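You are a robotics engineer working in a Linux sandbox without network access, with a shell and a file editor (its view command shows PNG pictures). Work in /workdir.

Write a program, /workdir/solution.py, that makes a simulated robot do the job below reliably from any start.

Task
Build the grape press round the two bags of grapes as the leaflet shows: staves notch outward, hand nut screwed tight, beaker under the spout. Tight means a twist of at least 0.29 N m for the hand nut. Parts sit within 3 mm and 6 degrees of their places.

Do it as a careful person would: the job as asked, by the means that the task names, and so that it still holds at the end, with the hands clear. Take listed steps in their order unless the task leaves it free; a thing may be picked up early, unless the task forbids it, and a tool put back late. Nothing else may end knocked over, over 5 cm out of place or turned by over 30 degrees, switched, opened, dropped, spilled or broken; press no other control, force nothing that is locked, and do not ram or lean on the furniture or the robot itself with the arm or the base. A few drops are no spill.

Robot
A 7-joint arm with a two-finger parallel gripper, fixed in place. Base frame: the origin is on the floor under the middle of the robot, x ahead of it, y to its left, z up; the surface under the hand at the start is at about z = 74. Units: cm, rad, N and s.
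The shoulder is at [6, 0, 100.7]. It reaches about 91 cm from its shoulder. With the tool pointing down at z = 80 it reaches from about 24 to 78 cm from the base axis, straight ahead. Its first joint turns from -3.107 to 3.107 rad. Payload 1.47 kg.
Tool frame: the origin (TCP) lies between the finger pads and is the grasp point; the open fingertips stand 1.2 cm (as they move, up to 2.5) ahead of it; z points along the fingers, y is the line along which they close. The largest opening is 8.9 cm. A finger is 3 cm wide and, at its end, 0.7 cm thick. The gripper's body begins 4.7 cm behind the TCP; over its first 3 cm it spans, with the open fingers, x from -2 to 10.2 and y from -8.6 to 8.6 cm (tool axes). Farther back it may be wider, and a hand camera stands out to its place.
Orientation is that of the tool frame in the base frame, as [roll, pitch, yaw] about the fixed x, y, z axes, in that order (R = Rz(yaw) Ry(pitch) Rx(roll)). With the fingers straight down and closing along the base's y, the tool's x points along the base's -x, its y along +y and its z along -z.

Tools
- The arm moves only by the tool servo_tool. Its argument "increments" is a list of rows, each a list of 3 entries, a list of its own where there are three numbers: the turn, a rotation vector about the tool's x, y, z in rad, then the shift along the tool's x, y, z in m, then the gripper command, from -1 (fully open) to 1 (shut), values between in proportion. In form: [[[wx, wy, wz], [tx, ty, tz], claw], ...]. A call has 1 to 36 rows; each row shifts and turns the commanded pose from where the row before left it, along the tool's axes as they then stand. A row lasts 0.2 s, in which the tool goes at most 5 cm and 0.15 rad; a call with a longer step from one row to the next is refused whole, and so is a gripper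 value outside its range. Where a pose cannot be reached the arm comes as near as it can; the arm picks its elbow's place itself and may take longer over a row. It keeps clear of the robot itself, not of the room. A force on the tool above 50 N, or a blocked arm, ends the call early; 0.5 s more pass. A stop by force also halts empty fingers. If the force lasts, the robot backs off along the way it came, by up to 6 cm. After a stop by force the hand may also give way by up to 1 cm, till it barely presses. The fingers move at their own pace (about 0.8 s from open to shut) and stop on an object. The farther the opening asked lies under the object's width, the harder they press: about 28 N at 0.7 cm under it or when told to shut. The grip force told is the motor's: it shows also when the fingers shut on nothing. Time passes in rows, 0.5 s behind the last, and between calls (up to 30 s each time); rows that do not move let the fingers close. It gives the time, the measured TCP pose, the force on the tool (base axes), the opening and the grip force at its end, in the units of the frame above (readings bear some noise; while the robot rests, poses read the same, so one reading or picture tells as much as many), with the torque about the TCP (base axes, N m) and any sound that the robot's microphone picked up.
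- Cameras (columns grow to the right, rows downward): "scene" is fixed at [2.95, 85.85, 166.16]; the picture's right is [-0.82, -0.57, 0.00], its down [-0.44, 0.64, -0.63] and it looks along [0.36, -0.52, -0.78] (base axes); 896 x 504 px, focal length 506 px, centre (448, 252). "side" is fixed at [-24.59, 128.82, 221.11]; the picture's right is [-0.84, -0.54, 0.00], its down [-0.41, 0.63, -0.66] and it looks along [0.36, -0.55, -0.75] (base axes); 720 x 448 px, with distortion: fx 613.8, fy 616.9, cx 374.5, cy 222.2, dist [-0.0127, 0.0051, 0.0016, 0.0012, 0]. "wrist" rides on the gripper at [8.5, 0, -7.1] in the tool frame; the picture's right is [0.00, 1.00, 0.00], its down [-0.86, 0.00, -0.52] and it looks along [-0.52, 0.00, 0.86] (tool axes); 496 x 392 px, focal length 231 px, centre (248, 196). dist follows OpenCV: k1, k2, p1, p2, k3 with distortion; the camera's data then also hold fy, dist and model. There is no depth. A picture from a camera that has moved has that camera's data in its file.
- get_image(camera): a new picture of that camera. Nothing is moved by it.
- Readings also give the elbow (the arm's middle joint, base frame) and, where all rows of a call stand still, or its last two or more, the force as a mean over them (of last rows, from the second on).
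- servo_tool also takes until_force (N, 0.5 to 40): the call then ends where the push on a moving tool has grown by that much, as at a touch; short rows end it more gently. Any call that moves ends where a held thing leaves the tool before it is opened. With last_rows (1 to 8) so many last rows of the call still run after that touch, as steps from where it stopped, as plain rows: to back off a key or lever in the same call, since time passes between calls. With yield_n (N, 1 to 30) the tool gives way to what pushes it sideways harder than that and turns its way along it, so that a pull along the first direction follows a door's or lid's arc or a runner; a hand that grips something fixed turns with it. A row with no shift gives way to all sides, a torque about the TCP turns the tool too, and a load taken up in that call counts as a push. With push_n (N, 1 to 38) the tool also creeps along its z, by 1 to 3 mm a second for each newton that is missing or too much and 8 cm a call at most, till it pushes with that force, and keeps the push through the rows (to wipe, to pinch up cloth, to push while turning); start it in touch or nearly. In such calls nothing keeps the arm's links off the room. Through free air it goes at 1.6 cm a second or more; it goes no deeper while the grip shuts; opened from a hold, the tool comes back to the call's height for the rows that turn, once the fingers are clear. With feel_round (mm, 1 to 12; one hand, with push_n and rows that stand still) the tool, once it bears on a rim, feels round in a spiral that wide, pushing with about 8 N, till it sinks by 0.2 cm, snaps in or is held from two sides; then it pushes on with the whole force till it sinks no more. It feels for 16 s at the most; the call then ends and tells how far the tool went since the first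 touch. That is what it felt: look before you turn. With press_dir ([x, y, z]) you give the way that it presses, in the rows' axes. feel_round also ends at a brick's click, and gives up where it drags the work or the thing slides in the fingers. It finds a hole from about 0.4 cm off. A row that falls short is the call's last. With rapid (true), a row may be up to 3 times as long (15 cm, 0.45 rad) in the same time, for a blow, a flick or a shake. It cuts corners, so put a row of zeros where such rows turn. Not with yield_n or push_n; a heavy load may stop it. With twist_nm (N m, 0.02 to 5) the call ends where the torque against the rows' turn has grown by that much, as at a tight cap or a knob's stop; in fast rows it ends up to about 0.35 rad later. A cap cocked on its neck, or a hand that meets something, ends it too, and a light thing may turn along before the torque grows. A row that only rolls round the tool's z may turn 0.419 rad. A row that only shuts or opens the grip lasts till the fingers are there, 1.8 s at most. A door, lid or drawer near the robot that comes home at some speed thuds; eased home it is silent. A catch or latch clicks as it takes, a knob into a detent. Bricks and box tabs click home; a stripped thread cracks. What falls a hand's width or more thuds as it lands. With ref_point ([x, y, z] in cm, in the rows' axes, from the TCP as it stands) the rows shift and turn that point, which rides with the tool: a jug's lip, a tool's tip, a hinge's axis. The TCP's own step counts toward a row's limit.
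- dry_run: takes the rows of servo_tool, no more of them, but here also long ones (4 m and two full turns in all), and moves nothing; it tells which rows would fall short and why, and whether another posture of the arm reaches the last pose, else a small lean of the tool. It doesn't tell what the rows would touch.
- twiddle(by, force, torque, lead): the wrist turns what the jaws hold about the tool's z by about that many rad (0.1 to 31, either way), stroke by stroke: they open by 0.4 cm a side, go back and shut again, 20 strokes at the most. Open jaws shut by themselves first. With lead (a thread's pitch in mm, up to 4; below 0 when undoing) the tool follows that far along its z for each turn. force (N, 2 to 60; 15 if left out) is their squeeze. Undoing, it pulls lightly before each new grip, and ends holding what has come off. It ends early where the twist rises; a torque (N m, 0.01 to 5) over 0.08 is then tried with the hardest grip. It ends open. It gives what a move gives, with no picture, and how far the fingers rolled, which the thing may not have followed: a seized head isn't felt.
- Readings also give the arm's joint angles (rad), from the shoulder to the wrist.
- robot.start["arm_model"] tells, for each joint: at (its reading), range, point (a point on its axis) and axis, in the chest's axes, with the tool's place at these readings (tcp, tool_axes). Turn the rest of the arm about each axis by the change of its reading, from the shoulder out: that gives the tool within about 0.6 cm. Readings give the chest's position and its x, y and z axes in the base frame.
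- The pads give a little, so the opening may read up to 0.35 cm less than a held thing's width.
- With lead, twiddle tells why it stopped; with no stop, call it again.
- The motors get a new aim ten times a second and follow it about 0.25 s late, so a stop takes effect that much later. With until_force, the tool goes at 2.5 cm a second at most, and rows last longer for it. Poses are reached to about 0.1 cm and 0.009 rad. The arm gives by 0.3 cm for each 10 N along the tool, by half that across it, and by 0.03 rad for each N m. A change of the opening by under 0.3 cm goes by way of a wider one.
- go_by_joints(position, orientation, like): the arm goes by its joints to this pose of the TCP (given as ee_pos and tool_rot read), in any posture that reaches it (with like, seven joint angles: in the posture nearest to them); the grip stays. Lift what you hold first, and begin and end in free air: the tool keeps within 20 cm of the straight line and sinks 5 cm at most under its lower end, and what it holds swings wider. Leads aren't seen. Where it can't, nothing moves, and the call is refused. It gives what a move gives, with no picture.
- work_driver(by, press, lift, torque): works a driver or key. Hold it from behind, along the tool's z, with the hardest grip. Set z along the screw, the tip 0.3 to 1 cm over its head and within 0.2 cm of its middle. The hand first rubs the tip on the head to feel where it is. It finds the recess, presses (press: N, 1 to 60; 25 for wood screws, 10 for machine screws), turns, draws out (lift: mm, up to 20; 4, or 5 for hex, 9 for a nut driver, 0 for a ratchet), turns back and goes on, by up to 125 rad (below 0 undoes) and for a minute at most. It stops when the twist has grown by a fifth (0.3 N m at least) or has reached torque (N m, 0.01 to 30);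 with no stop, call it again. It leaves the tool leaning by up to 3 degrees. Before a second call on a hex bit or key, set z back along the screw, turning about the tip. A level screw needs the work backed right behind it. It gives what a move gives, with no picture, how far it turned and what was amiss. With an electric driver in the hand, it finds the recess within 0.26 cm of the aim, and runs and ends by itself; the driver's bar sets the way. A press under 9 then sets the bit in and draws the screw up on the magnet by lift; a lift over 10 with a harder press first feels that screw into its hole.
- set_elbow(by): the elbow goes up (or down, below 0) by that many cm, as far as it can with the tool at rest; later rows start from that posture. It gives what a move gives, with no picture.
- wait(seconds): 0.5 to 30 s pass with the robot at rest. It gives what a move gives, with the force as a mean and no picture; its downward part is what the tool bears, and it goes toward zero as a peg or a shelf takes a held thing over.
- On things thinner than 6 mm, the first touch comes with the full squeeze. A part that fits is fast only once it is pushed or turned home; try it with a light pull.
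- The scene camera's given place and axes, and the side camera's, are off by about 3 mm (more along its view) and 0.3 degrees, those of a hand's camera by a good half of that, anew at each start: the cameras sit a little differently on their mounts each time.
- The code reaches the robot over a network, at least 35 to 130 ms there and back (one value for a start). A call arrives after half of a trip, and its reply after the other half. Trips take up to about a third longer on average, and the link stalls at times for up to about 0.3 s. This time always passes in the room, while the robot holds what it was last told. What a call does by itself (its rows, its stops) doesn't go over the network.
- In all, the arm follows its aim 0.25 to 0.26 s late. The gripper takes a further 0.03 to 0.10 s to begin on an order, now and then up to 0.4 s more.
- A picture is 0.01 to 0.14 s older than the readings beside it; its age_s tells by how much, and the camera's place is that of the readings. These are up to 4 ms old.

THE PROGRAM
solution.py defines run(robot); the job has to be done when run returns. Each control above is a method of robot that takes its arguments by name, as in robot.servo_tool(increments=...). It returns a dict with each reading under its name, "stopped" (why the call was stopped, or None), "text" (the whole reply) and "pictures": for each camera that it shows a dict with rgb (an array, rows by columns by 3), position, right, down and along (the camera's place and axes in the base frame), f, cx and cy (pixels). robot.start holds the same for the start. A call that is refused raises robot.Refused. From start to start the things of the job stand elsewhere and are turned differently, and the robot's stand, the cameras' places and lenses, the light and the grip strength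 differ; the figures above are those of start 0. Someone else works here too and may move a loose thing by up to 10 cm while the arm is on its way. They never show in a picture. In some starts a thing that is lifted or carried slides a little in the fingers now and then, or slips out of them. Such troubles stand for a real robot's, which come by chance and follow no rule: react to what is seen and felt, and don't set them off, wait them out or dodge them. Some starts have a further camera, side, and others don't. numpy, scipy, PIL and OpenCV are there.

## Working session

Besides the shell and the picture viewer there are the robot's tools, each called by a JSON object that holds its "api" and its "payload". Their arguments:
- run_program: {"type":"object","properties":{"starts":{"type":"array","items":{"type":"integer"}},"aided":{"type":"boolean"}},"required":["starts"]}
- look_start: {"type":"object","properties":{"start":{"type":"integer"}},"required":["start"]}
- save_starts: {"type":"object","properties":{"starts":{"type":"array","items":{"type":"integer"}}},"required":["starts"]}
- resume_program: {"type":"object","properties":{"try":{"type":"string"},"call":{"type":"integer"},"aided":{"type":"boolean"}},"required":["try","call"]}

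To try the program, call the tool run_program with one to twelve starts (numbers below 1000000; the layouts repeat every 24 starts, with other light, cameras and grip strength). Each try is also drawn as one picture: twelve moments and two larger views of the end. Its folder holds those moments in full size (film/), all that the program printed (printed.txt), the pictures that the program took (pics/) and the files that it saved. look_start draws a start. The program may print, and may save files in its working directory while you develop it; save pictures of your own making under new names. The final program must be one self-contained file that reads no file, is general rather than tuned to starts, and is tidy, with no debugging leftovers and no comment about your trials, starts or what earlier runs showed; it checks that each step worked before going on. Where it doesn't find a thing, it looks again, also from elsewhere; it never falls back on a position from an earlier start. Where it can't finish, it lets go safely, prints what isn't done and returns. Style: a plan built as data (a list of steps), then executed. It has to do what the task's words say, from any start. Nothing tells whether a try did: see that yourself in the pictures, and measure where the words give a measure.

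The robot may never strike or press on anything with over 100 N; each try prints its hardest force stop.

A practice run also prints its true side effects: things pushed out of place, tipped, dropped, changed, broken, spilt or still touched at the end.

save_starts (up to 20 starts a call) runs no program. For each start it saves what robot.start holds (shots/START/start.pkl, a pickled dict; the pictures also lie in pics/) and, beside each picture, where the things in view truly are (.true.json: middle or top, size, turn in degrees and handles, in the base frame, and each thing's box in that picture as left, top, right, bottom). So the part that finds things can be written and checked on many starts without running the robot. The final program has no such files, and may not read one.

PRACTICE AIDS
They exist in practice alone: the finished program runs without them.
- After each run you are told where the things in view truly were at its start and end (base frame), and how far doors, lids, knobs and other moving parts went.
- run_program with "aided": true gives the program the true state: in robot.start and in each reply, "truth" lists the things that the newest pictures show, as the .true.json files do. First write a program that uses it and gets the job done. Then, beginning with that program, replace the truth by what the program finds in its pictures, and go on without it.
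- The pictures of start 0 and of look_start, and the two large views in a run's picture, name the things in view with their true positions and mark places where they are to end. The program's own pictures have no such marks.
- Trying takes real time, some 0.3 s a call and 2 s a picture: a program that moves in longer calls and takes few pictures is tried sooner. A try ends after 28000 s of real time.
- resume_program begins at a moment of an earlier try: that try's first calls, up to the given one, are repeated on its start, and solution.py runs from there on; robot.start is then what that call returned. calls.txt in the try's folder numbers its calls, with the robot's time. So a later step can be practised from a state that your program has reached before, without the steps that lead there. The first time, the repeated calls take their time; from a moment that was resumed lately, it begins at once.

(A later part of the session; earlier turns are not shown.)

```bash
cd /workdir/dev; cat src/dd_scene.py; cat mk.sh; ls; ls ../runs/029 ../runs/029/* | head -40
```

```text
# ---------------------------------------------------------------- what stands where

STANDING = (1, 1, 0.005, 3e-4, 3e-4, 0.3)
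LIFT = ((0, 0, 4),)
NUDGES = np.array([shift(*nudge) for nudge in product(np.linspace(-1, 1, 13), repeat=3)])


class Part(Body):
    """A part of the press. It is `doubted` while it may have moved since it was last looked at.

    `lead` is the evidence gathered for the way round that it lies, `gripped` its pose in the tool frame
    when it was picked up, `misses` how often that failed since.
    """

    def __init__(self, kind, pose):
        super().__init__(kind.shape, pose)
        self.kind, self.doubted, self.tight, self.gripped, self.misses = kind, False, False, None, 0
        self.lead = 6 * (pose[2, 2] > 0.9)


class Seat(Body):
    """A place for a part of some kind, with the way of offsets that leads there and the empty hand's way out.

    The way ends `slack` above the place; from there the part slides home by itself.
    """

    def __init__(self, kind, pose, way, slack=0.0):
        super().__init__(kind.shape, pose)
        self.kind, self.way, self.slack = kind, np.array(way, float), slack
        self.way_out = [*self.way[self.way[:, 2] > 4], *LIFT]


def probes(kind, poses):
    """For many poses, a dozen points inside the part."""
    return (poses[:, :3, :3] @ kind.shape.core[:12].T).swapaxes(1, 2) + poses[:, None, :3, 3]


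def buried(kind, poses, others):
    """For many poses, the share of the part that would be inside other bodies."""
    points = probes(kind, poses).reshape(-1, 3)
    inside = np.zeros(len(points), bool)
    for body in others:
        local = moved(inv(body.pose), points)
        near = ((local > body.shape.low) & (local < body.shape.high)).all(axis=1)
        inside[near] |= body.shape.distance(local[near]) < 0
    return inside.reshape(len(poses), -1).mean(axis=1)


def tint(kind, poses, views):
    """For many poses, the share of the part that would have its colour in the pictures."""
    points = probes(kind, poses)
    good, count = np.zeros(len(poses)), np.zeros(len(poses))
    for view in views:
        cells = view.cells(view.project(points))
        fits = norm((view.hues - np.float32(kind.hue[:2])) / np.float32(kind.hue[2:]), axis=2) < 1
        good += (fits * view.free)[cells].sum(axis=1)
        count += view.free[cells].sum(axis=1)
    return good / (count + 1)


class Scene:
    """The press, the things around it and the parts, as last seen.

    `shunned` are the tool poses where the hand had no luck, `phantoms` the parts that proved not to be there.
    """

    def __init__(self, press):
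        self.press = press
        self.fixtures = {PRESS: Body(PRESS, press)}
        self.parts, self.seats, self.pockets, self.shunned, self.phantoms = [], [], [], [], []

    def bodies(self, *left_out):
        return [body for body in (*self.fixtures.values(), *self.parts) if body not in left_out]

    def room(self, points):
        """How far points are from the walls and the table."""
        x, y, z = np.moveaxis(moved(inv(self.press), points), -1, 0)
        return np.minimum(np.minimum(SIDE_WALL - x, BACK_WALL - y), z)

    def clearance(self, body, others, enough=1.0):
        return gap(body, others, min(enough, self.room(moved(body.pose, body.shape.corners)).min()))

    def ground(self, points):
        """The height of the table or the board under each point."""
        points = np.c_[points[:, :2], np.full(len(points), TABLE + BOARD / 2)]
        on_board = [body.shape.distance(moved(inv(body.pose), points)) < 0 for body in self.fixtures.values()]
        return TABLE + BOARD * np.any(on_board, axis=0)

    def spots(self, step=1.0):
        """Places all over the bench where a part could lie."""
        spots = moved(self.press, list(product(np.arange(BENCH_END, SIDE_WALL, step),
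                                               np.arange(BENCH_FRONT - 1, 30, step), [0])))
        spots[:, 2] = self.ground(spots)
        return spots

    def perches(self, spots):
        """Points over some spots where the middle of a part may be that leans or lies on something."""
        points = np.vstack([spots + [0, 0, z] for z in np.arange(1, 23)])
        near = np.min([body.shape.distance(moved(inv(body.pose), points)) for body in self.bodies()], axis=0)
        return points[(near > 0.1) & (near < 3.2)]

    def seat_near(self, part):
        """The seat that a part is in or just above, if there is one."""
        return next((seat for seat in self.seats + self.pockets
                     if seat.kind is part.kind and norm((part.middle - seat.middle) * [1, 1, 0.3]) < 1), None)

    def on_spindle(self, part):
        return part.kind in (DISC, WASHER, NUT) and norm((part.middle - self.press[:3, 3])[:2]) < 0.5

    def in_sight(self, part, eye):
        """Which of some points in a part nothing hides from an eye."""
        points = moved(part.pose, part.shape.core[:30])
        hidden = [body.shape.hides(moved(inv(body.pose), points), moved(inv(body.pose), eye), 0)
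                  for body in self.bodies(part)]
        return points[~np.any(hidden, axis=0)]

    def stirred(self, part, views):
        """Whether the views show a part's place well, and the part seems to have moved."""
        others = self.bodies(part)
        views = [view for view in views
                 if norm(view.eye - part.middle) < 34 and view.shows(self.in_sight(part, view.eye)).sum() > 20]
        if len(views) < 2:
            return False
        pose = fit(part.shape, part.pose, views, others=others)
        old, new = (support(part.shape, each, views, others) for each in (part.pose, pose))
        return new < 0.3 or (new > 1.8 * old and np.dot(apart(pose, part.pose), [1, 2]) > 0.5)

    def find_fixture(self, shape, side, views, reach=15):
        """Seeks the rack, the tray or the leaflet on its side of the press."""
        yaws = bearing(self.press[:, 0]) + np.arange(-0.7, 0.71, 0.05)
        poses = scatter(lattice(moved(self.press, [*side, 0]), reach, 1), [np.eye(4)], yaws)
        others = [self.fixtures[PRESS]]
        poses = [fit(shape, pose, views, others=others, leeway=STANDING)
                 for pose in search(shape, poses, views, 4, stray=(0.4, 0.4, 0, 0, 0, 0.03))]
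        scores = [support(shape, pose, views, others) for pose in poses]
        if max(scores) > 0.35:
            self.fixtures[shape] = Body(shape, poses[np.argmax(scores)])

    def sunk(self, kind, pose):
        """Whether a part would be deep in the table or a board."""
        corners = moved(pose, kind.shape.corners)
        return corners[:, 2].min() < self.ground(corners).min() - 0.6

    def trust(self, kind, pose, views, others):
        """How well edges and colour bear a part out."""
        colour = min(1, 0.3 + 1.4 * tint(kind, pose[None], views)[0])
        return support(kind.shape, pose, views, others) * colour * (0.4 if self.sunk(kind, pose) else 1)

    def settle(self, kind, pose, views, others, reaches=(4, 3, 2, 1.5)):
        """Fits a part's pose, flat on the ground if the pictures allow it. Gives it with its trust."""
        pose = fit(kind.shape, pose, views, reaches, others)
        trust = self.trust(kind, pose, views, others)
        flat = pose[:3, :3] @ kind.nearest_down(pose)
        middle = moved(pose, kind.shape.middle)
        laid = shift(*middle) @ turn(*np.cross(flat, [0, 0, -1])) @ shift(*-middle) @ pose
        drop = self.ground(moved(pose, kind.shape.core[:40])).max() - Body(kind.shape, laid).lowest
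        if flat[2] < -0.975 and abs(drop) < 0.5:
            laid = fit(kind.shape, shift(z=drop) @ laid, views, (2, 1.5), others, STANDING)
            laid_trust = self.trust(kind, laid, views, others)
            if laid_trust > (0.78 if kind is BAG and flat[2] < -0.995 else 0.93) * trust:
                return laid, laid_trust
        return pose, trust

    def examine(self, part, views):
        """Fits a part's pose anew, and makes sure that it is not just a lookalike. Gives its trust."""
        kind, others, seat = part.kind, self.bodies(part), self.seat_near(part)
        rough = self.settle(kind, part.pose, views, others, (6, 4, 3, 2, 1.5))[0]
        nudged = np.vstack([NUDGES @ rough, NUDGES @ part.pose])
        starts = [kind.nearest_twin(seat.pose, part.pose)] if seat else []
        starts += [rough, *leaders(kind.shape, nudged, likeness(kind.shape, nudged, views, 2), 4, 0.4)]
        fits = [self.settle(kind, pose, views, others, (3, 2, 1.5)) for pose in starts]
        pose = max(fits, key=lambda pair: pair[1] * (1.08 if pair is fits[0] else 1))[0]
        poses = [pose] + [self.settle(kind, pose @ move, views, others)[0] for move in kind.alike]
        scores = [evidence(kind.shape, pose, views, others) - 30 * self.sunk(kind, pose)
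                  + part.lead * (apart(kind.nearest_twin(pose, part.pose), part.pose)[1] < 0.7) for pose in poses]
        part.pose, part.lead = poses[np.argmax(scores)], min(np.ptp(sorted(scores)[-2:]), 10)
        return self.trust(kind, part.pose, views, others)

    def plausible(self, part):
        """Whether a new part would rest on something and go through nothing."""
        if self.on_spindle(part):
            return gap(part, self.parts) > -0.5
        others = self.bodies()
        return abs(self.clearance(part, others)) < 0.5 and buried(part.kind, part.pose[None], others)[0] < 0.2

    def candidates(self, kind, spots, rests, views):
        """The likeliest poses for a part of a kind that rests in some ways at some spots."""
        poses, scores = [], []
        for rest in rests:
            count = 24 * (1 + (kind is HOOP))
            yaws = np.arange(count // (kind.folds if rest[2, 2] > 0.999 else 1)) * 2 * pi / count
            likely = spots if kind is HOOP else spots[tint(kind, scatter(spots, [rest], [0]), views) > 0.2]
            tries = scatter(likely, [rest], yaws)
            score = likeness(kind.shape, tries, views, 4)
            best = np.argsort(-score)[:1500]
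            if len(best):
                poses.append(tries[best])
                scores.append(score[best] * np.minimum(1, 0.3 + 1.2 * tint(kind, tries[best], views))
                              * np.clip(1.2 - 2 * buried(kind, tries[best], self.bodies()), 0, 1))
        if not poses:
            return []
        return search(kind.shape, leaders(kind.shape, np.vstack(poses), np.hstack(scores), 60, 2), views, 10, 4)

    def find_parts(self, wanted, spots, perches, views):
        """Seeks parts of the wanted kinds: upright, then fallen, then on other things. Adds and gives them."""
        wanted, found, seen = list(wanted), [], []
        for stage, least in enumerate((0.52, 0.52, 0.36)):
            others = self.bodies()
            blanked = [view.unexplained(others) for view in views if wanted]
            for kind in dict.fromkeys(wanted):
                places, rests = [(spots, kind.rests[:1]), (spots, kind.tipped), (perches, kind.slants)][stage]
                poses = [seat.pose for seat in self.seats + self.pockets if seat.kind is kind and self.plausible(seat)]
                for pose in (*poses, *self.candidates(kind, places, rests, blanked)):
                    seen.append(Part(kind, self.settle(kind, pose, views, others, (3, 2, 1.5))[0]))
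            trusts = {part: self.belief(part, views, blanked) for part in seen if part.kind in wanted}
            for part in sorted(trusts, key=trusts.get, reverse=True):
                if trusts[part] > least and part.kind in wanted and self.plausible(part):
                    wanted.remove(part.kind)
                    found.append(part)
                    self.parts.append(part)
        return found

    def belief(self, part, views, blanked):
        """The trust in a new part. It is less if it has fallen, or was a phantom before."""
        trust = np.mean([self.trust(part.kind, part.pose, each, self.bodies()) for each in (views, blanked)])
        fooled = sum(other.kind is part.kind and norm(other.middle - part.middle) < 1 for other in self.phantoms)
        return trust * (1 if part.pose[2, 2] > 0.7 else 0.9) * 0.85 ** fooled

    def find_staves(self, views):
        """Notes the rack's pockets, and adds the staves that stand in them."""
        self.pockets = [Seat(STAVE, self.fixtures[RACK].pose @ shift(x, y, BOARD), ((0, 0, 4.5), (0, 0, 2.7)))
                        for x, y in product((9.3, 3.1, -3.1, -9.3), (-3.1, 3.1))]
        self.parts += [Part(STAVE, pocket.pose) for pocket in self.pockets if any(
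            self.trust(STAVE, pocket.pose @ turn(z=side), views, self.bodies()) > 0.26 for side in (0, pi))]
cd /workdir/dev; cat src/*.py $@ > ../solution.py; python -c "compile(open('../solution.py').read(),'s','exec')"
D0.npy
bags.py
collect.py
debug.py
drop.py
ed.py
ev.py
ex1.py
ex_base.py
fix.pkl
fuzz.py
fz.sh
kin.py
lg.sh
lib.py
m1.py
m2.py
m3.py
meas.py
mk.sh
mkr.py
mock.py
par.sh
sm.sh
src
src_old1
src_old2
src_old3
src_old4
src_old5
t1.py
t10.py
t11.py
t12.py
t13.py
t14.py
t15.py
t16.py
t17.py
t18.py
t19.py
t2.py
t20.py
t21.py
t22.py
t23.py
t24.py
t25.py
t26.py
t27.py
t28.py
t29.py
t3.py
t30.py
t31.py
t4.py
t5.py
t6.py
t7.py
t8.py
t9.py
torque.py
tumble.py
u.py
x_drag.py
x_hand.pyls: cannot access '../runs/029': No such file or directory
ls: cannot access '../runs/029/*': No such file or directory
```

```bash
cd /workdir/dev; cat src/f_plan.py
```

```text
# ---------------------------------------------------------------- choosing grips and routes

CRUISE = TABLE + 8.5
EASINGS = ((0, 0), (0, 0.1), (0, 0.2), (2, 0), (2, 0.3), (5, 0), (5, 0.4), (10, 0), (10, 0.4), (16, 0), (-5, 0), (-10, 0))


def waypoints(way, step=1.5):
    """Points along a way that ends at the origin, from its end outward."""
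    corners = np.array([*way, (0, 0, 0)], float)[::-1]
    return np.vstack([np.linspace(a, b, int(norm(b - a) / step) + 1, endpoint=False)
                      for a, b in zip(corners, corners[1:])] + [corners[-1]])


def escape(scene, part, fixed):
    """The way to lift a part: straight up or, from under something fixed, first aside."""
    least = min(gap(part, fixed), 0) - 0.15

    def free(way, margin):
        above = [np.add(way[0], (0, 0, z)) for z in range(0, 14, 2)]
        return (all(gap(part.shifted(offset), fixed) > least for offset in waypoints(way, 0.7))
                and all(gap(part.shifted(offset), fixed) > margin for offset in above))

    outward = bearing(part.middle - scene.press[:3, 3])
    asides = [circle(reach, 1, outward + swing)[0] for reach in (2, 4, 6, 9) for swing in (0, 0.8, -0.8, 1.6, -1.6, pi)]
    ways = (((*aside, 4), (*aside, 0.3)) for aside in asides)
    return LIFT if free(LIFT, least) else next((way for way in ways if free(way, 0.8)), LIFT)


class Holds:
    """What it costs to hold a part at a seat, for each of its twins and grips.

    The hand has to be free along the seat's way. To pick the part up it also comes in along its fingers.
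    A part that is `held` at some width has one grip only, and that may be a closer fit.
    """

    def __init__(self, arm, scene, part, seat, picking=True, held=None, ignored=()):
        self.arm, self.scene, self.picking, self.margin = arm, scene, picking, -0.08 if held else 0.1
        self.seat, self.others = seat, scene.bodies(part, *ignored)
        offsets = np.vstack([waypoints(seat.way), waypoints(seat.way_out)])
        self.offsets = np.unique(offsets[:, ::-1], axis=0)[:, ::-1]
        self.grips, self.widths, self.grip_cost = part.kind.grips
        last = seat.shifted((0, 0, seat.slack))
        self.touchy = self.others if held else [last, *self.others]
        if held:
            self.grips, self.widths, self.grip_cost = inv(part.pose)[None], np.array([held]), np.zeros(1)
        self.poses = last.pose @ part.kind.twins
        tools = self.poses[:, None] @ self.grips
        reach, roll = arm.stretch(tools)
        lean = np.arccos(np.clip(-tools[..., 2, 2], -1, 1))
        self.cost = (0.5 * lean + lean ** 2 + 2 * np.abs(tools[..., 2, 1]) + 0.03 * roll ** 2
                     + 0.15 * np.maximum(reach - 60, 0) + 2 * np.maximum(roll - 2.6, 0))
        for tool in scene.shunned:
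            self.cost += 1.5 * np.exp(-np.sum(((tools - tool) * [2, 2, 2, 0.5]) ** 2, axis=(2, 3)))
        self.cost[(reach > 65) | (lean > 1.35)] = np.inf
        for width in set(self.widths):
            some = np.isfinite(self.cost) & (self.widths == width)
            heights = tools[some][:, 2, :3] @ arm.hand(opening=width).shape.corners.T
            floor = min(seat.lowest, TABLE + BOARD)
            self.cost[some] += np.where(heights.min(axis=1) + tools[some][:, 2, 3] > floor + self.margin - 0.1, 0, np.inf)
        self.least = self.cost.min(axis=0)
        self.openings = np.zeros(self.cost.shape)

    def clearance(self, tool, opening, stations):
        """The least room that the hand has at some stations. Less is needed below than beside it."""
        if self.scene.clearance(self.arm.hand(tool, opening), self.touchy, 0.1) < self.margin - 0.05:
            return -1
        least = 0.3
        for station in stations:
            if least > self.margin:
                least = self.scene.clearance(self.arm.hand(shift(z=0.2) @ station, opening), self.others, least)
        return least

    def check(self, grip):
        """Looks closely at a grip's cheapest twin and corrects its cost. Tells if that was done before."""
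        at = self.cost[:, grip].argmin(), grip
        if self.openings[at]:
            return True
        tool, width = self.poses[at[0]] @ self.grips[grip], self.widths[grip]
        along = [shift(*offset) @ tool for offset in self.offsets]
        inward = [tool @ shift(z=-back) for back in (0, 1.5, 3, 4.5)] if self.picking else []
        self.openings[at] = width + 0.3
        least = self.clearance(tool, self.openings[at], along + [shift(z=z) @ along[-1] for z in (2.5, 5)])
        if least > self.margin and self.picking:
            for spare in (1.6, 1.0, 0.6):
                self.openings[at] = min(width + spare, self.arm.widest)
                room = self.clearance(tool, self.openings[at], inward + [shift(z=z) @ inward[-1] for z in (2.5, 5)])
                if room > 0.15:
                    break
                self.cost[at] += 0.3
            least = min(least, room)
        if least > self.margin and self.in_reach([tool, along[-1], *inward[-1:]]):
            self.cost[at] += 4 * (0.3 - least) - 0.1
        else:
            self.cost[at] = np.inf
        self.least[grip] = self.cost[:, grip].min()
        return False

    def in_reach(self, tools):
        joints, easy = self.arm.solve(tools)
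        return easy.all() and all(self.scene.clearance(ball, self.others) > 0.9 for ball in self.arm.links(joints[0]))

    def hold(self, grip):
        """The tool pose, the part's pose and the fingers' opening for a checked grip."""
        twin = self.cost[:, grip].argmin()
        return self.poses[twin] @ self.grips[grip], self.poses[twin], self.openings[twin, grip]


def shared_grip(start, end):
    """The number of the cheapest grip that serves at both poses, if there is one."""
    while True:
        costs = start.grip_cost + start.least + end.least
        grip = costs.argmin()
        if np.isinf(costs[grip]):
            return None
        if end.check(grip) and start.check(grip):
            return grip


def free_spots(arm, scene, part, near):
    """Level places where a part may be put down near a point, the roomiest within easy reach first."""
    spots, others = scene.spots(2), scene.bodies(part)
    x, y, _ = moved(inv(scene.press), spots).T
    radius = max(part.shape.high - part.shape.middle)
    room = np.min([y - BENCH_FRONT - 4, SIDE_WALL - 10 - x, x + 42, np.hypot(x - 13, y) - 6], axis=0)
    for body in others:
        points = moved(body.pose, body.shape.frame)
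        points = points[isinstance(body, Part) | (points[:, 2] > TABLE + BOARD + 0.3), :2]
        if len(points):
            room = np.minimum(room, KDTree(points).query(spots[:, :2])[0])
        room[body.shape.distance(moved(inv(body.pose), spots + [0, 0, 1.5])) < 0] = 0
        room[norm(spots - body.middle, axis=1) < 6] = 0
    even, wide = (np.mean([scene.ground(spots + [*aside, 0]) == spots[:, 2] for aside in circle(reach, 12)], axis=0)
                  for reach in (3.5, radius))
    costs = (0.04 * norm(spots - near, axis=1) + 0.5 * np.maximum(radius + 7 - room, 0) - 3 * wide
             + 0.3 * np.maximum(np.abs(norm((spots - arm.shoulder)[:, :2], axis=1) - 48) - 10, 0))
    order = np.argsort(costs + np.random.normal(0, 0.1, len(costs)))
    spots = spots[order[((even == 1) & (room > 0.8 * radius))[order]]]
    while len(spots):
        yield spots[0]
        spots = spots[norm(spots - spots[0], axis=1) > 7]


def parking(arm, scene, part, near, rests):
    """Seats near a point where a part may be put down. Staves may go into the rack."""
    others = [other for other in scene.parts if other is not part]
    strays = [other for other in others if not scene.seat_near(other)]
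    for pocket in sorted(scene.pockets, key=lambda pocket: norm(pocket.middle - near)):
        if part.kind is STAVE and gap(pocket, others) > 0.5 and gap(pocket, strays, 4) > 3:
            for side in (0, pi):
                yield Seat(STAVE, pocket.pose @ turn(z=side), pocket.way)

    def steady(seat):
        below = seat.lowest - scene.ground(moved(seat.pose, seat.shape.corners))
        return (below.min() > -0.1 and np.mean(below < 0.1) > 0.75
                and gap(seat.shifted((0, 0, 1)), scene.bodies(part)) > 0.9)

    spots, first = list(free_spots(arm, scene, part, near)), np.random.uniform(0, pi / 4)
    for rest in rests:
        yaws = first + np.arange(0, 2 * pi / (part.kind.folds if abs(rest[2, 2]) > 0.999 else 1) - 0.01, pi / 4)
        groups = ([*filter(steady, (Seat(part.kind, shift(*spot) @ turn(z=yaw) @ rest, ((0, 0, 5), (0, 0, 3)))
                                    for yaw in yaws))] for spot in spots)
        for group in islice(filter(None, groups), 4):
            yield from group


def stopover(arm, scene, part, start, end):
    """The first of the places where a part must be gripped anew on its way, and the grip that takes it there."""
    stops = [start, end] + [Holds(arm, scene, part, seat)
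                            for seat in parking(arm, scene, part, part.middle, part.kind.rests)]
    links, checked, changed = np.zeros((len(stops), len(stops))), {}, range(len(stops))
    while True:
        least = np.array([stop.least for stop in stops])
        for k in changed:
            links[k] = links[:, k] = 5 + (start.grip_cost + least[k] + least).min(axis=1)
        costs, onward = dijkstra(links, indices=1, return_predecessors=True)
        if np.isinf(costs[0]):
            return None
        changed = [0]
        while changed[-1] != 1:
            changed.append(onward[changed[-1]])
        legs = [leg for leg in zip(changed, changed[1:]) if leg not in checked]
        if not legs:
            return stops[changed[1]], shared_grip(start, stops[changed[1]])
        for a, b in legs:
            checked[a, b] = shared_grip(stops[a], stops[b])


def elsewhere(arm, scene, part, start, held=None, righting=False):
    """The first free place to which some grip takes a part, and that grip. At worst it topples there.

    For `righting` a part, it is set down as nearly upright as can be.
    """
    kind, pose = part.kind, arm.pose @ part.pose if held else part.pose
    rests = kind.rests + [kind.resting(share * kind.nearest_down(pose) - pose[2, :3]) for share in (2.5, 1, 0.4, 0)]
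    if righting:
        rests = sorted(kind.tilts, key=lambda rest: np.random.uniform(0, 0.2) - rest[2, 2])
    for seat in parking(arm, scene, part, pose[:3, 3], rests):
        there = Holds(arm, scene, part, seat, False, held)
        grip = shared_grip(start or there, there)
        if grip is not None:
            return there, grip
    return None


def way_into_open(arm, scene, part):
    """Level offsets along which a part can slide to a place where the hand has room."""
    others, offsets = scene.bodies(part), lattice((0, 0), 17, 1, (0,)) @ scene.press[:3, :3].T
    places = part.middle + offsets
    places[:, 2] = scene.ground(places)
    play = np.array([scene.clearance(part.shifted(offset + [0, 0, 0.4]), others, 0.4) for offset in offsets])
    room = np.array([scene.clearance(Body(FUNNEL, shift(*place)), others, 0) for place in places])
    here = len(offsets) // 2
    front = moved(inv(scene.press), places)[:, 1]
    free = (play > min(play[here], 0) - 0.3) & (front > min(BENCH_FRONT + 5, front[here] - 0.5))
    steps = norm(offsets - offsets[:, None], axis=2)
    lengths, back = dijkstra(steps * (steps < 1.5) * free * (2.2 - 3 * play - 0.2 * room), indices=here,
                             return_predecessors=True)
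    too_far = np.maximum(norm((places - arm.shoulder)[:, :2], axis=1) - 62, 0)
    merit = 4 * room - 0.1 * lengths - 0.4 * too_far + np.random.normal(0, 0.2, len(room)) - 9 * (steps[here] < 2)
    way = [merit.argmax()]
    while way[-1] != here:
        way.append(back[way[-1]])
    return offsets[way[::-1]]


def dragging(arm, scene, part):
    """A tool pose with the shut fingertips on top of a part, and the offsets by which they can drag it."""
    random, others, way, drags = np.random.default_rng(), scene.bodies(part), way_into_open(arm, scene, part), {}
    tips = level(rectangle(-1.5, 1.5, -0.7, 0.7), fingertip(0))

    def free(tool):
        stations = [tool, *(shift(z=0.6) @ tool @ shift(z=-back) for back in (0, 2, 4.5))]
        return all(scene.clearance(arm.hand(station, 0), others, 0.4) > 0.35 for station in stations)

    for _ in range(5000):
        column = moved(part.pose, random.choice(part.shape.core)) + np.outer(np.arange(0, 9, 0.05), [0, 0, 1])
        touch = column[part.shape.distance(moved(inv(part.pose), column)) < 0][-1]
        stance = turn(*random.normal(0, 0.55, 2)) @ turn(z=random.uniform(0, 2 * pi)) @ DOWN
        tool = shift(*touch) @ stance @ shift(*-tips[np.argmin(tips @ stance[2, :3])])
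        tools = list(takewhile(free, (shift(*offset) @ tool for offset in way)))
        if len(tools) > 2 and gap(arm.hand(tool, 0), [part]) > -0.1:
            count = np.cumprod(arm.solve(tools)[1] & arm.solve(tools @ shift(z=-5))[1]).sum()
            if count > 2 and all(scene.clearance(ball, others) > 0.9 for ball in arm.links(arm.solve(tool)[0][0])):
                drags[count - norm(touch - part.middle) - 3 * stance[2, 2]] = tool, way[:count]
        if len(drags) > 25:
            break
    if not drags:
        raise Trouble(f"the hand cannot get at the {part.kind.name}")
    return drags[max(drags)]


def laden(arm, pose, load):
    """The hand and its load at a tool pose."""
    return [arm.hand(pose)] + [Body(part.shape, pose @ part.pose) for part in load]


def raised(arm, pose, load, height):
    """As a list, the pose within reach that has hand and load above a height, unless they are there already."""
    rise = height - min(body.lowest for body in laden(arm, pose, load))
    if rise < 0.5:
        return []
    inward = unit((arm.shoulder - pose[:3, 3]) * [1, 1, 0])
    tries = np.array([shift(*pose[:3, 3] + inward * pull + [0, 0, rise]) @ turn(*np.cross([0, 0, lean], inward))
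                      @ shift(*-pose[:3, 3]) @ pose for pull, lean in EASINGS])
    return list(tries[arm.solve(tries)[1]][:1])


def inland(arm, scene, load):
    """As a list, the pose that takes a load away from the bench's edge, as far as there is room for that."""
    def free(pose):
        return arm.solve(pose)[1][0] and all(scene.clearance(body, scene.bodies()) > 0.9
                                             for body in laden(arm, pose, load))

    edge = moved(inv(scene.press), laden(arm, arm.aim, load)[-1].middle)[1] - BENCH_FRONT
    poses = [shift(*scene.press[:3, :3] @ [0, y, 0.3 * y]) @ arm.aim for y in range(1, int(11 - edge))]
    return list(takewhile(free, poses))[1:][-1:]


def route(arm, scene, goal, load):
    """Poses that lead the hand and its load to a goal by the joints, no higher than need be."""
    others = scene.bodies()

    def survey(joints):
        pose = arm.forward(joints[None])[0][0]
        bodies = laden(arm, pose, load)
        room = min(scene.clearance(body, others, 2) for body in bodies + arm.links(joints))
        return pose, room, min(body.lowest for body in bodies)

    def clear(stops, care):
        ends, rooms, heights = zip(*map(survey, stops[[0, -1]]))
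        for a, b in zip(stops, stops[1:]):
            for joints in np.linspace(a, b, int(np.abs(b - a) @ [25, 25, 15, 20, 12, 12, 4]) + 3)[1:]:
                pose, room, height = survey(joints)
                gone, ahead = (care * np.dot(apart(pose, end), [0.2, 1.6]) - 0.2 for end in ends)
                if room < min(1.8 * care, gone + min(rooms[0], 0), ahead) or height < min(CRUISE, *heights) - 0.6:
                    return False
        return True

    for care, height in product((1, 0.35), CRUISE + np.array([0, 4, 8, 12, 15, 19, 24, 30])):
        poses = raised(arm, arm.pose, load, height) + raised(arm, goal, load, height) + [goal]
        joints, easy = arm.solve(poses)
        if easy.all() and clear(np.vstack([arm.joints, joints]), care):
            return poses
    return None


def viewpoints(arm, mount, target, distance, side, slant):
    """Tool poses that show a target from about that side and slant, the best first."""
    wish = np.array([-np.sin(slant) * np.cos(side), -np.sin(slant) * np.sin(side), -np.cos(slant)])
    outward = bearing(target - arm.shoulder)
    poses, costs = [], []
    for roll, lean, swing, ahead, far in product(np.arange(16) * pi / 8, (-0.25, 0, 0.25, 0.5, 0.75),
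                                                 (-0.3, 0, 0.3), (0.45, 0.2), (1, 1.3)):
        pose = turn(z=outward) @ turn(swing, -lean, 0) @ turn(z=roll) @ DOWN
        sight = pose[:3, :3] @ [-np.sin(ahead), 0, np.cos(ahead)]
        poses.append(shift(*(target - sight * distance * far - pose[:3, :3] @ mount[:3, 3])) @ pose)
        costs.append(3 * norm(sight - wish) + 0.6 * np.hypot(lean, swing) + 2 * far)
    joints, easy = arm.solve(poses)
    order = np.argsort(costs + 0.05 * np.abs(joints - arm.joints).max(axis=1))
    return np.array(poses)[order[easy[order]]]
```

```bash
cd /workdir; ls runs | tail -20; cat dev/sm.sh; cat dev/lg.sh; cat dev/debug.py; cat dev/lib.py; ls runs/$(ls runs | tail -1); df -h . | tail -1
```

```text
027_start70
027_start71
027_start72
027_start73
027_start74
027_start75
027_start76
027_start77
028_start24
028_start25
028_start26
028_start29
029_start78
029_start79
029_start80
029_start81
029_start82
029_start83
029_start94
029_start99
# summary of runs: sh dev/sm.sh 018
for d in /workdir/runs/$1*; do echo "### $(basename $d)"; awk '/^== /{t=$0; sub(/^== /,"",t); sub(/, cpu.*/,")",t)} /robot refused/{next} /!! Trouble|STIRRED|Traceback|Error|Not done|is built|^cpu|TEST/{s=$0; sub(/^ +/,"",s); sub(/ +$/,"",s); sub(/!! Trouble /,"",s); if (s==l) n++; else {if(n) print "     x" n+1; n=0; print "  " t ": " substr(s,1,150)}; l=s} /^    found/{if (t!~/^beaker.* \/1 /) print $0}' $d/printed.txt; done
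# sh dev/lg.sh 019_start26 FROMCALL TOCALL [grep pattern]
awk -v a=$2 -v b=$3 '/^ +#[0-9]+ /{n=substr($1,2)+0} n>=a&&n<=b' /workdir/runs/$1/printed.txt | grep -v '^[a-z]' | grep -E "${4:-.}" | sed -E 's/^ +//; s/ t[0-9]+ / /; s/STOP stopped in row/r/; s/: touch//; s/ +/ /g; s/, cpu [0-9]+//' | awk '/PIC/{printf "p%s ",$3; next}{print}' | cut -c1-170


# ======== development harness
import pickle, time, traceback
np.set_printoptions(precision=2, suppress=True, linewidth=200)
LOG=[]; W=[None]; NC=[0]
def fmt(T):
    w=W[0]
    if w and w.scene: T=inv(w.scene.press)@T
    return "[%.2f %.2f %.2f] u%.0f,%.0f%s y%.1f"%(*T[:3,3],*T[:2,2]*1000,'' if T[2,2]>0 else 'v',np.degrees(bearing(T[:,0])))
def wrapm(cls,name,after=None,before=None):
    if not hasattr(cls,name): return
    f=getattr(cls,name)
    def g(self,*a,**k):
        b=before(self,*a,**k) if before else None
        r=f(self,*a,**k)
        if after: after(self,r,b,*a,**k)
        return r
    setattr(cls,name,g)
def _snap(self,v,b):
    NC[0]+=1
    LOG.append(dict(lost=[(k.name,p) for k,p in self.lost],png=cv2.imencode('.png',v.rgb)[1],f=v.focal,c=v.centre+.5,cam=v.pose,tool=self.arm.pose,opening=self.arm.opening,fits=[],
        parts=[(p.kind.name,p.pose) for p in self.scene.parts] if self.scene else [],load=[(p.kind.name,p.pose) for p in self.load]))
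    print(f"  #{NC[0]} PIC {len(LOG)-1}")
wrapm(Worker,'snap',_snap)
wrapm(Worker,'__init__',lambda self,r,b,*a:W.__setitem__(0,self))
def _call(self,r,b,tool,**k):
    NC[0]+=1; rp=self.reply; k=dict(k); n=len(k.pop('increments',[])); [k.pop(x,0) for x in ('position','like','orientation')]
    ld=W[0].load if W[0] else []
    extra={x:rp[x] for x in rp if not x.startswith('stopped') and x not in ('time_s','ee_pos','tool_rot','ft_force','wrist_torque','opening','finger_force','joint angles','elbow','chest position','chest axes','stopped','text','pictures','truth','mean force',"joints allow a turn about the tool's z of")}
    print(f"  #{NC[0]} {tool[:5]}{n or ''} {' '.join(f'{a[0]}{b}' for a,b in k.items())} t{rp['time_s']:.0f} {'L' if ld else 'T'}{fmt(self.pose@ld[0].pose if ld else self.pose)} F{self.force} o{self.opening} {'STOP '+r.replace('the force on the tool changed by as much as was asked','touch').split('; the commanded')[0] if r else ''} {extra or ''}")
wrapm(Arm,'call',_call)
def _held(self,r,b,part,*a,**k):
    LOG[-1]['fits'].append((part.kind.name,self.arm.pose@part.pose))
    print(f"    held: change {unscrew(shift(z=-1.5)@part.pose@inv(b)@shift(z=1.5)).round(3).tolist()} {r} {fmt(self.arm.pose@part.pose)}")
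wrapm(Worker,'see_held',_held,lambda self,part,*a,**k:part.pose)
def _exam(self,r,b,part,views):
    for e in LOG[-len(views):]: e['fits'].append((part.kind.name,part.pose))
    print(f"    examine {part.kind.name}: {fmt(part.pose)} trust {r:.2f} lead {part.lead:.0f} moved {np.array(apart(b,part.pose))} each {np.array([self.trust(part.kind,part.pose,[v],self.bodies(part)) for v in views])}")
wrapm(Scene,'examine',_exam,lambda self,part,views:part.pose)
wrapm(Scene,'stirred',lambda self,r,b,part,views:r and print('    STIRRED',part.kind.name,fmt(part.pose)))
wrapm(Scene,'find_parts',lambda self,r,b,*a,**k:[print('    found',p.kind.name,fmt(p.pose),round(self.trust(p.kind,p.pose,a[3],self.bodies(p)),2)) for p in r])
wrapm(Scene,'find_staves',lambda self,r,b,*a,**k:print('    found staves',len(self.parts)))
wrapm(Worker,'seize',None,lambda self,part,start,g,v:print('    grip',part.kind.name,'w',start.widths[g],fmt(start.hold(g)[0]),'tip',moved(part.kind.grips[0][g],[0,0,fingertip(start.widths[g]-.3)]),'cost %.2f'%start.grip_cost[g],'way',start.seat.way.round(1).tolist()))
wrapm(Worker,'drag',None,lambda self,part:print('TEST drag',part.kind.name,fmt(part.pose)))
wrapm(Worker,'put',None,lambda self,part,end,*a,**k:print('    put',part.kind.name,fmt(end.pose)))
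def _do(self,step,*a,**k):
    print(f"== {step.title} /{step.attempts} (call {NC[0]}, cpu {time.process_time():.0f})")
    if self.scene and not self.load:
        STATES[NC[0]]=dict(mount=self.mount,press=self.scene.press,fix=[self.scene.fixtures[s].pose for s in FIXTURES],title=step.title,
        parts=[(p.kind.name,p.pose,[s.title for s in self.plan if s.part is p]) for p in self.scene.parts],flags=[(p.doubted,p.tight) for p in self.scene.parts],claw=self.arm.claw,aim=self.arm.aim,
        lost=[(k.name,p) for k,p in self.lost],searched=self.searched,trail=list(self.trail),shunned=list(self.scene.shunned),swing=self.swing)
STATES={}
wrapm(Worker,'attempt',None,_do)
_T=Trouble.__init__
def _tinit(self,*a): print('  !! Trouble',*a); _T(self,*a)
Trouble.__init__=_tinit
_run=run
RESUME=None
def resume(robot):
    import base64
    call,start,st=pickle.loads(base64.b64decode(RESUME)); NC[0]=call
    for k,v in start.items(): robot.start.setdefault(k,v)
    robot.start.setdefault('pictures',{})
    robot.start['pictures'].setdefault('wrist',dict(position=[0,0,0],right=[1,0,0],down=[0,1,0],along=[0,0,1]))
    KN={s.kind.name:s.kind for s in PLAN}; KN['plate']=PLATE
    def stock(self,*a):
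        self.mount=st['mount']; self.scene=Scene(st['press']); self.arm.claw=st['claw']; self.arm.aim=st['aim']
        for s,p in zip(FIXTURES,st['fix']): self.scene.fixtures[s]=Body(s,p)
        self.scene.find_staves([])
        for s in self.plan: s.seat=Seat(s.kind,st['press']@s.place,np.array(s.way)@st['press'][:3,:3].T,s.slack);self.scene.seats.append(s.seat)
        for i,(k,p,titles) in enumerate(st['parts']):
            part=Part(KN[k],p); self.scene.parts.append(part)
            if 'flags' in st: part.doubted,part.tight=st['flags'][i]
            for s in self.plan:
                if s.title in titles: s.part=part
        if 'lost' in st:
            self.lost=[(KN[k],p) for k,p in st['lost']]; self.searched=st['searched']; self.trail=st['trail']; self.scene.shunned=st['shunned']; self.swing=st['swing']
    wrapm(Worker,'__init__',stock)
def run(robot):
    if RESUME: resume(robot)
    try: _run(robot)
    except Exception: print(traceback.format_exc())
    w=W[0]
    pickle.dump(dict(start={k:v for k,v in robot.start.items() if k in ('arm_model','chest position','chest axes')},log=LOG,mount=w.mount,states=STATES,press=w.scene and w.scene.press,fix=w.scene and [w.scene.fixtures[s].pose for s in FIXTURES if s in w.scene.fixtures]),open('log.pkl','wb'))
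    print(f'cpu {time.process_time():.0f}'+' '*3000)
from u import *
import time,sys
for _f in sorted(glob.glob('/workdir/dev/src/*.py')): exec(compile(open(_f).read(),_f,'exec'))
def draw(v,bodies,c=None,half=80,sc=4,col=(0,255,0),others=()):
    if half:
        c=v.project(moved(bodies[0][1],bodies[0][0].middle) if c is None else c); x0,y0=np.round(c-half).astype(int); size=(int(2*half*sc),)*2
    else: x0=y0=0; size=tuple(np.int32(v.size*sc))
    M=np.float32([[sc,0,-x0*sc],[0,sc,-y0*sc]]); im=cv2.warpAffine(v.rgb[:,:,::-1],M,size,flags=cv2.INTER_CUBIC)
    for s,T in bodies:
        for p in v.project(moved(T,s.points[v.visible(s,T,others)])): cv2.circle(im,tuple(np.int32((p-[x0,y0])*sc*16)),16 if sc>2 else 8,col,-1,cv2.LINE_AA,4)
    return im
def survey(s):
    d=pickle.load(open(glob.glob(f'/workdir/runs/00[89]_start{s}/survey.pkl')[0],'rb'))
    d['V']=[View(p,T@d['mount'],Body(hand_shape(round(o,1)),T)) for p,T,o in d['log']]
    d['S']=View(d['scene'],camera_pose(d['scene']))
    return d
KINDS={k.name:k for k in (BEAKER,BAG,STAVE,HOOP,PLATE,BLOCK,DISC,WASHER,NUT)}
KINDS['plate']=PLATE
NAME={'juice beaker':'beaker','bag of grapes':'bag','half round plate':'half plate','press block':'block','basket stave':'stave','basket hoop':'hoop'}
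def truepose(t):
    k=KINDS[NAME[t['name']]];return k,shift(*t['centre'])@turn(z=np.radians(t['yaw']))@shift(*-k.shape.middle)
def label(im,s): cv2.putText(im,str(s),(2,14),0,.45,(255,255,0)); return im
def rundir(r): return sorted(glob.glob(f'/workdir/runs/*_start{r}' if isinstance(r,int) else f'/workdir/runs/{r}*'))[-1]
def runlog(r):
    d=pickle.load(open(rundir(r)+'/log.pkl','rb'))
    d['fixb']=[Body(PRESS,d['press'])]+[Body(s,p) for s,p in zip(FIXTURES,d['fix'])]
    return d
def vw(d,i):
    e=d['log'][i];return View(dict(rgb=cv2.imdecode(e['png'],1),f=e['f'],cx=e['c'][0],cy=e['c'][1]),e['tool']@d['mount'],Body(hand_shape(round(e['opening'],1)),e['tool']))
def show(r,idx,half=0,sc=1,n=3,out='a',plain=False):
    d=runlog(r);ims=[]
    for i in idx:
        e=d['log'][i];B=[(KINDS[k].shape,p) for k,p in e['fits'][-1:]];c=moved(B[0][1],B[0][0].middle) if B else moved(e['tool'],[0,0,3])
        ims.append(label(draw(vw(d,i),[] if plain else B,c=c,half=half,sc=sc),i))
    cv2.imwrite(f'/workdir/v/{out}.png',grid(ims,n))
from scipy.spatial import cKDTree
def mfit(make,par,sets,free=None,reaches=(3,2,2,1.5,1.5,1,1)):
    """sets: list of [pose,views,others,leeway]; shared params"""
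    par=dict(par);free=free or list(par);m=len(free)
    for reach in reaches:
        s=make(**par);dP=[];f=lambda s:np.c_[s.points,np.abs(unit(s.spans))*2]
        for k in free:
            s2=make(**{**par,k:par[k]+0.003});d=s2.points[cKDTree(f(s2)).query(f(s))[1]]-s.points;t=unit(s.spans);d-=t*(d*t).sum(1)[:,None];d[norm(d,axis=1)>.03]=0;dP.append(d/.003)
        HH=np.eye(m)*30;gg=np.zeros(m);keep=[];E=[0,0]
        for S in sets:
            T,views,others,lee=S;H=np.diag(np.r_[1/np.square(lee),np.zeros(m)]);g=np.zeros(6+m)
            for v in views:
                c=v.visible(s,T,others)
                if not len(c):continue
                pts,found,nr,q,sh=match_edges(v,s,T,c,reach);Wp=moved(T,pts);e,sl=v.misfit(Wp,found,nr)
                J=np.c_[slopes_in(T,Wp,sl),np.array([((d[c]@T[:3,:3].T)*sl).sum(1) for d in dP]).T]
                w=q*sh/(1+(e/(.5*reach))**2);H+=J.T@(J*w[:,None]);g+=J.T@(w*e);E[0]+=(w*e*e).sum();E[1]+=w.sum()
            K=H[6:,:6]@inv(H[:6,:6]);HH+=H[6:,6:]-K@H[:6,6:];gg+=g[6:]-K@g[:6];keep.append((H,g))
        d=-np.linalg.solve(HH,gg)
        for S,(H,g) in zip(sets,keep): S[0]=S[0]@screw(-np.linalg.solve(H[:6,:6],g[:6]+H[:6,6:]@d))
        for k,x in zip(free,d):par[k]+=x
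    s=make(**par);print({k:round(float(v),3) for k,v in par.items()},'rms %.2f'%np.sqrt(E[0]/E[1]),'sup %.2f'%np.mean([support(s,S[0],S[1],S[2]) for S in sets]))
    return par
def scene_at(d,i):
    sc=Scene(d['press'])
    for s,p in zip(FIXTURES,d['fix']): sc.fixtures[s]=Body(s,p)
    sc.parts=[Part(KINDS[k],p) for k,p in d['log'][i]['parts']]
    return sc
def seats(w):
    sc=w.scene;keep=list(sc.parts);sc.find_staves([]);sc.parts=keep
    for s in w.plan: s.seat=Seat(s.kind,sc.press@s.place,np.array(s.way)@sc.press[:3,:3].T,s.slack);sc.seats.append(s.seat)
def inspections(r):
    d=runlog(r);L=d['log']
    for i in range(12,len(L)):
        if L[i]['fits'] and L[i-1]['fits'] and not L[i]['load'] and L[i]['fits'][-1][1] is L[i-1]['fits'][-1][1]:
            k,P=L[i]['fits'][-1];sc=scene_at(d,i);tp=min([p for p in sc.parts if p.kind is KINDS[k]],key=lambda p:norm(p.middle-moved(P,p.shape.middle)))
            yield d,i,sc,tp,P
calls.txt
film
film.png
log.pkl
pics
printed.txt
solution.py
/dev/vda        252G  9.1G   73G  12% /
```

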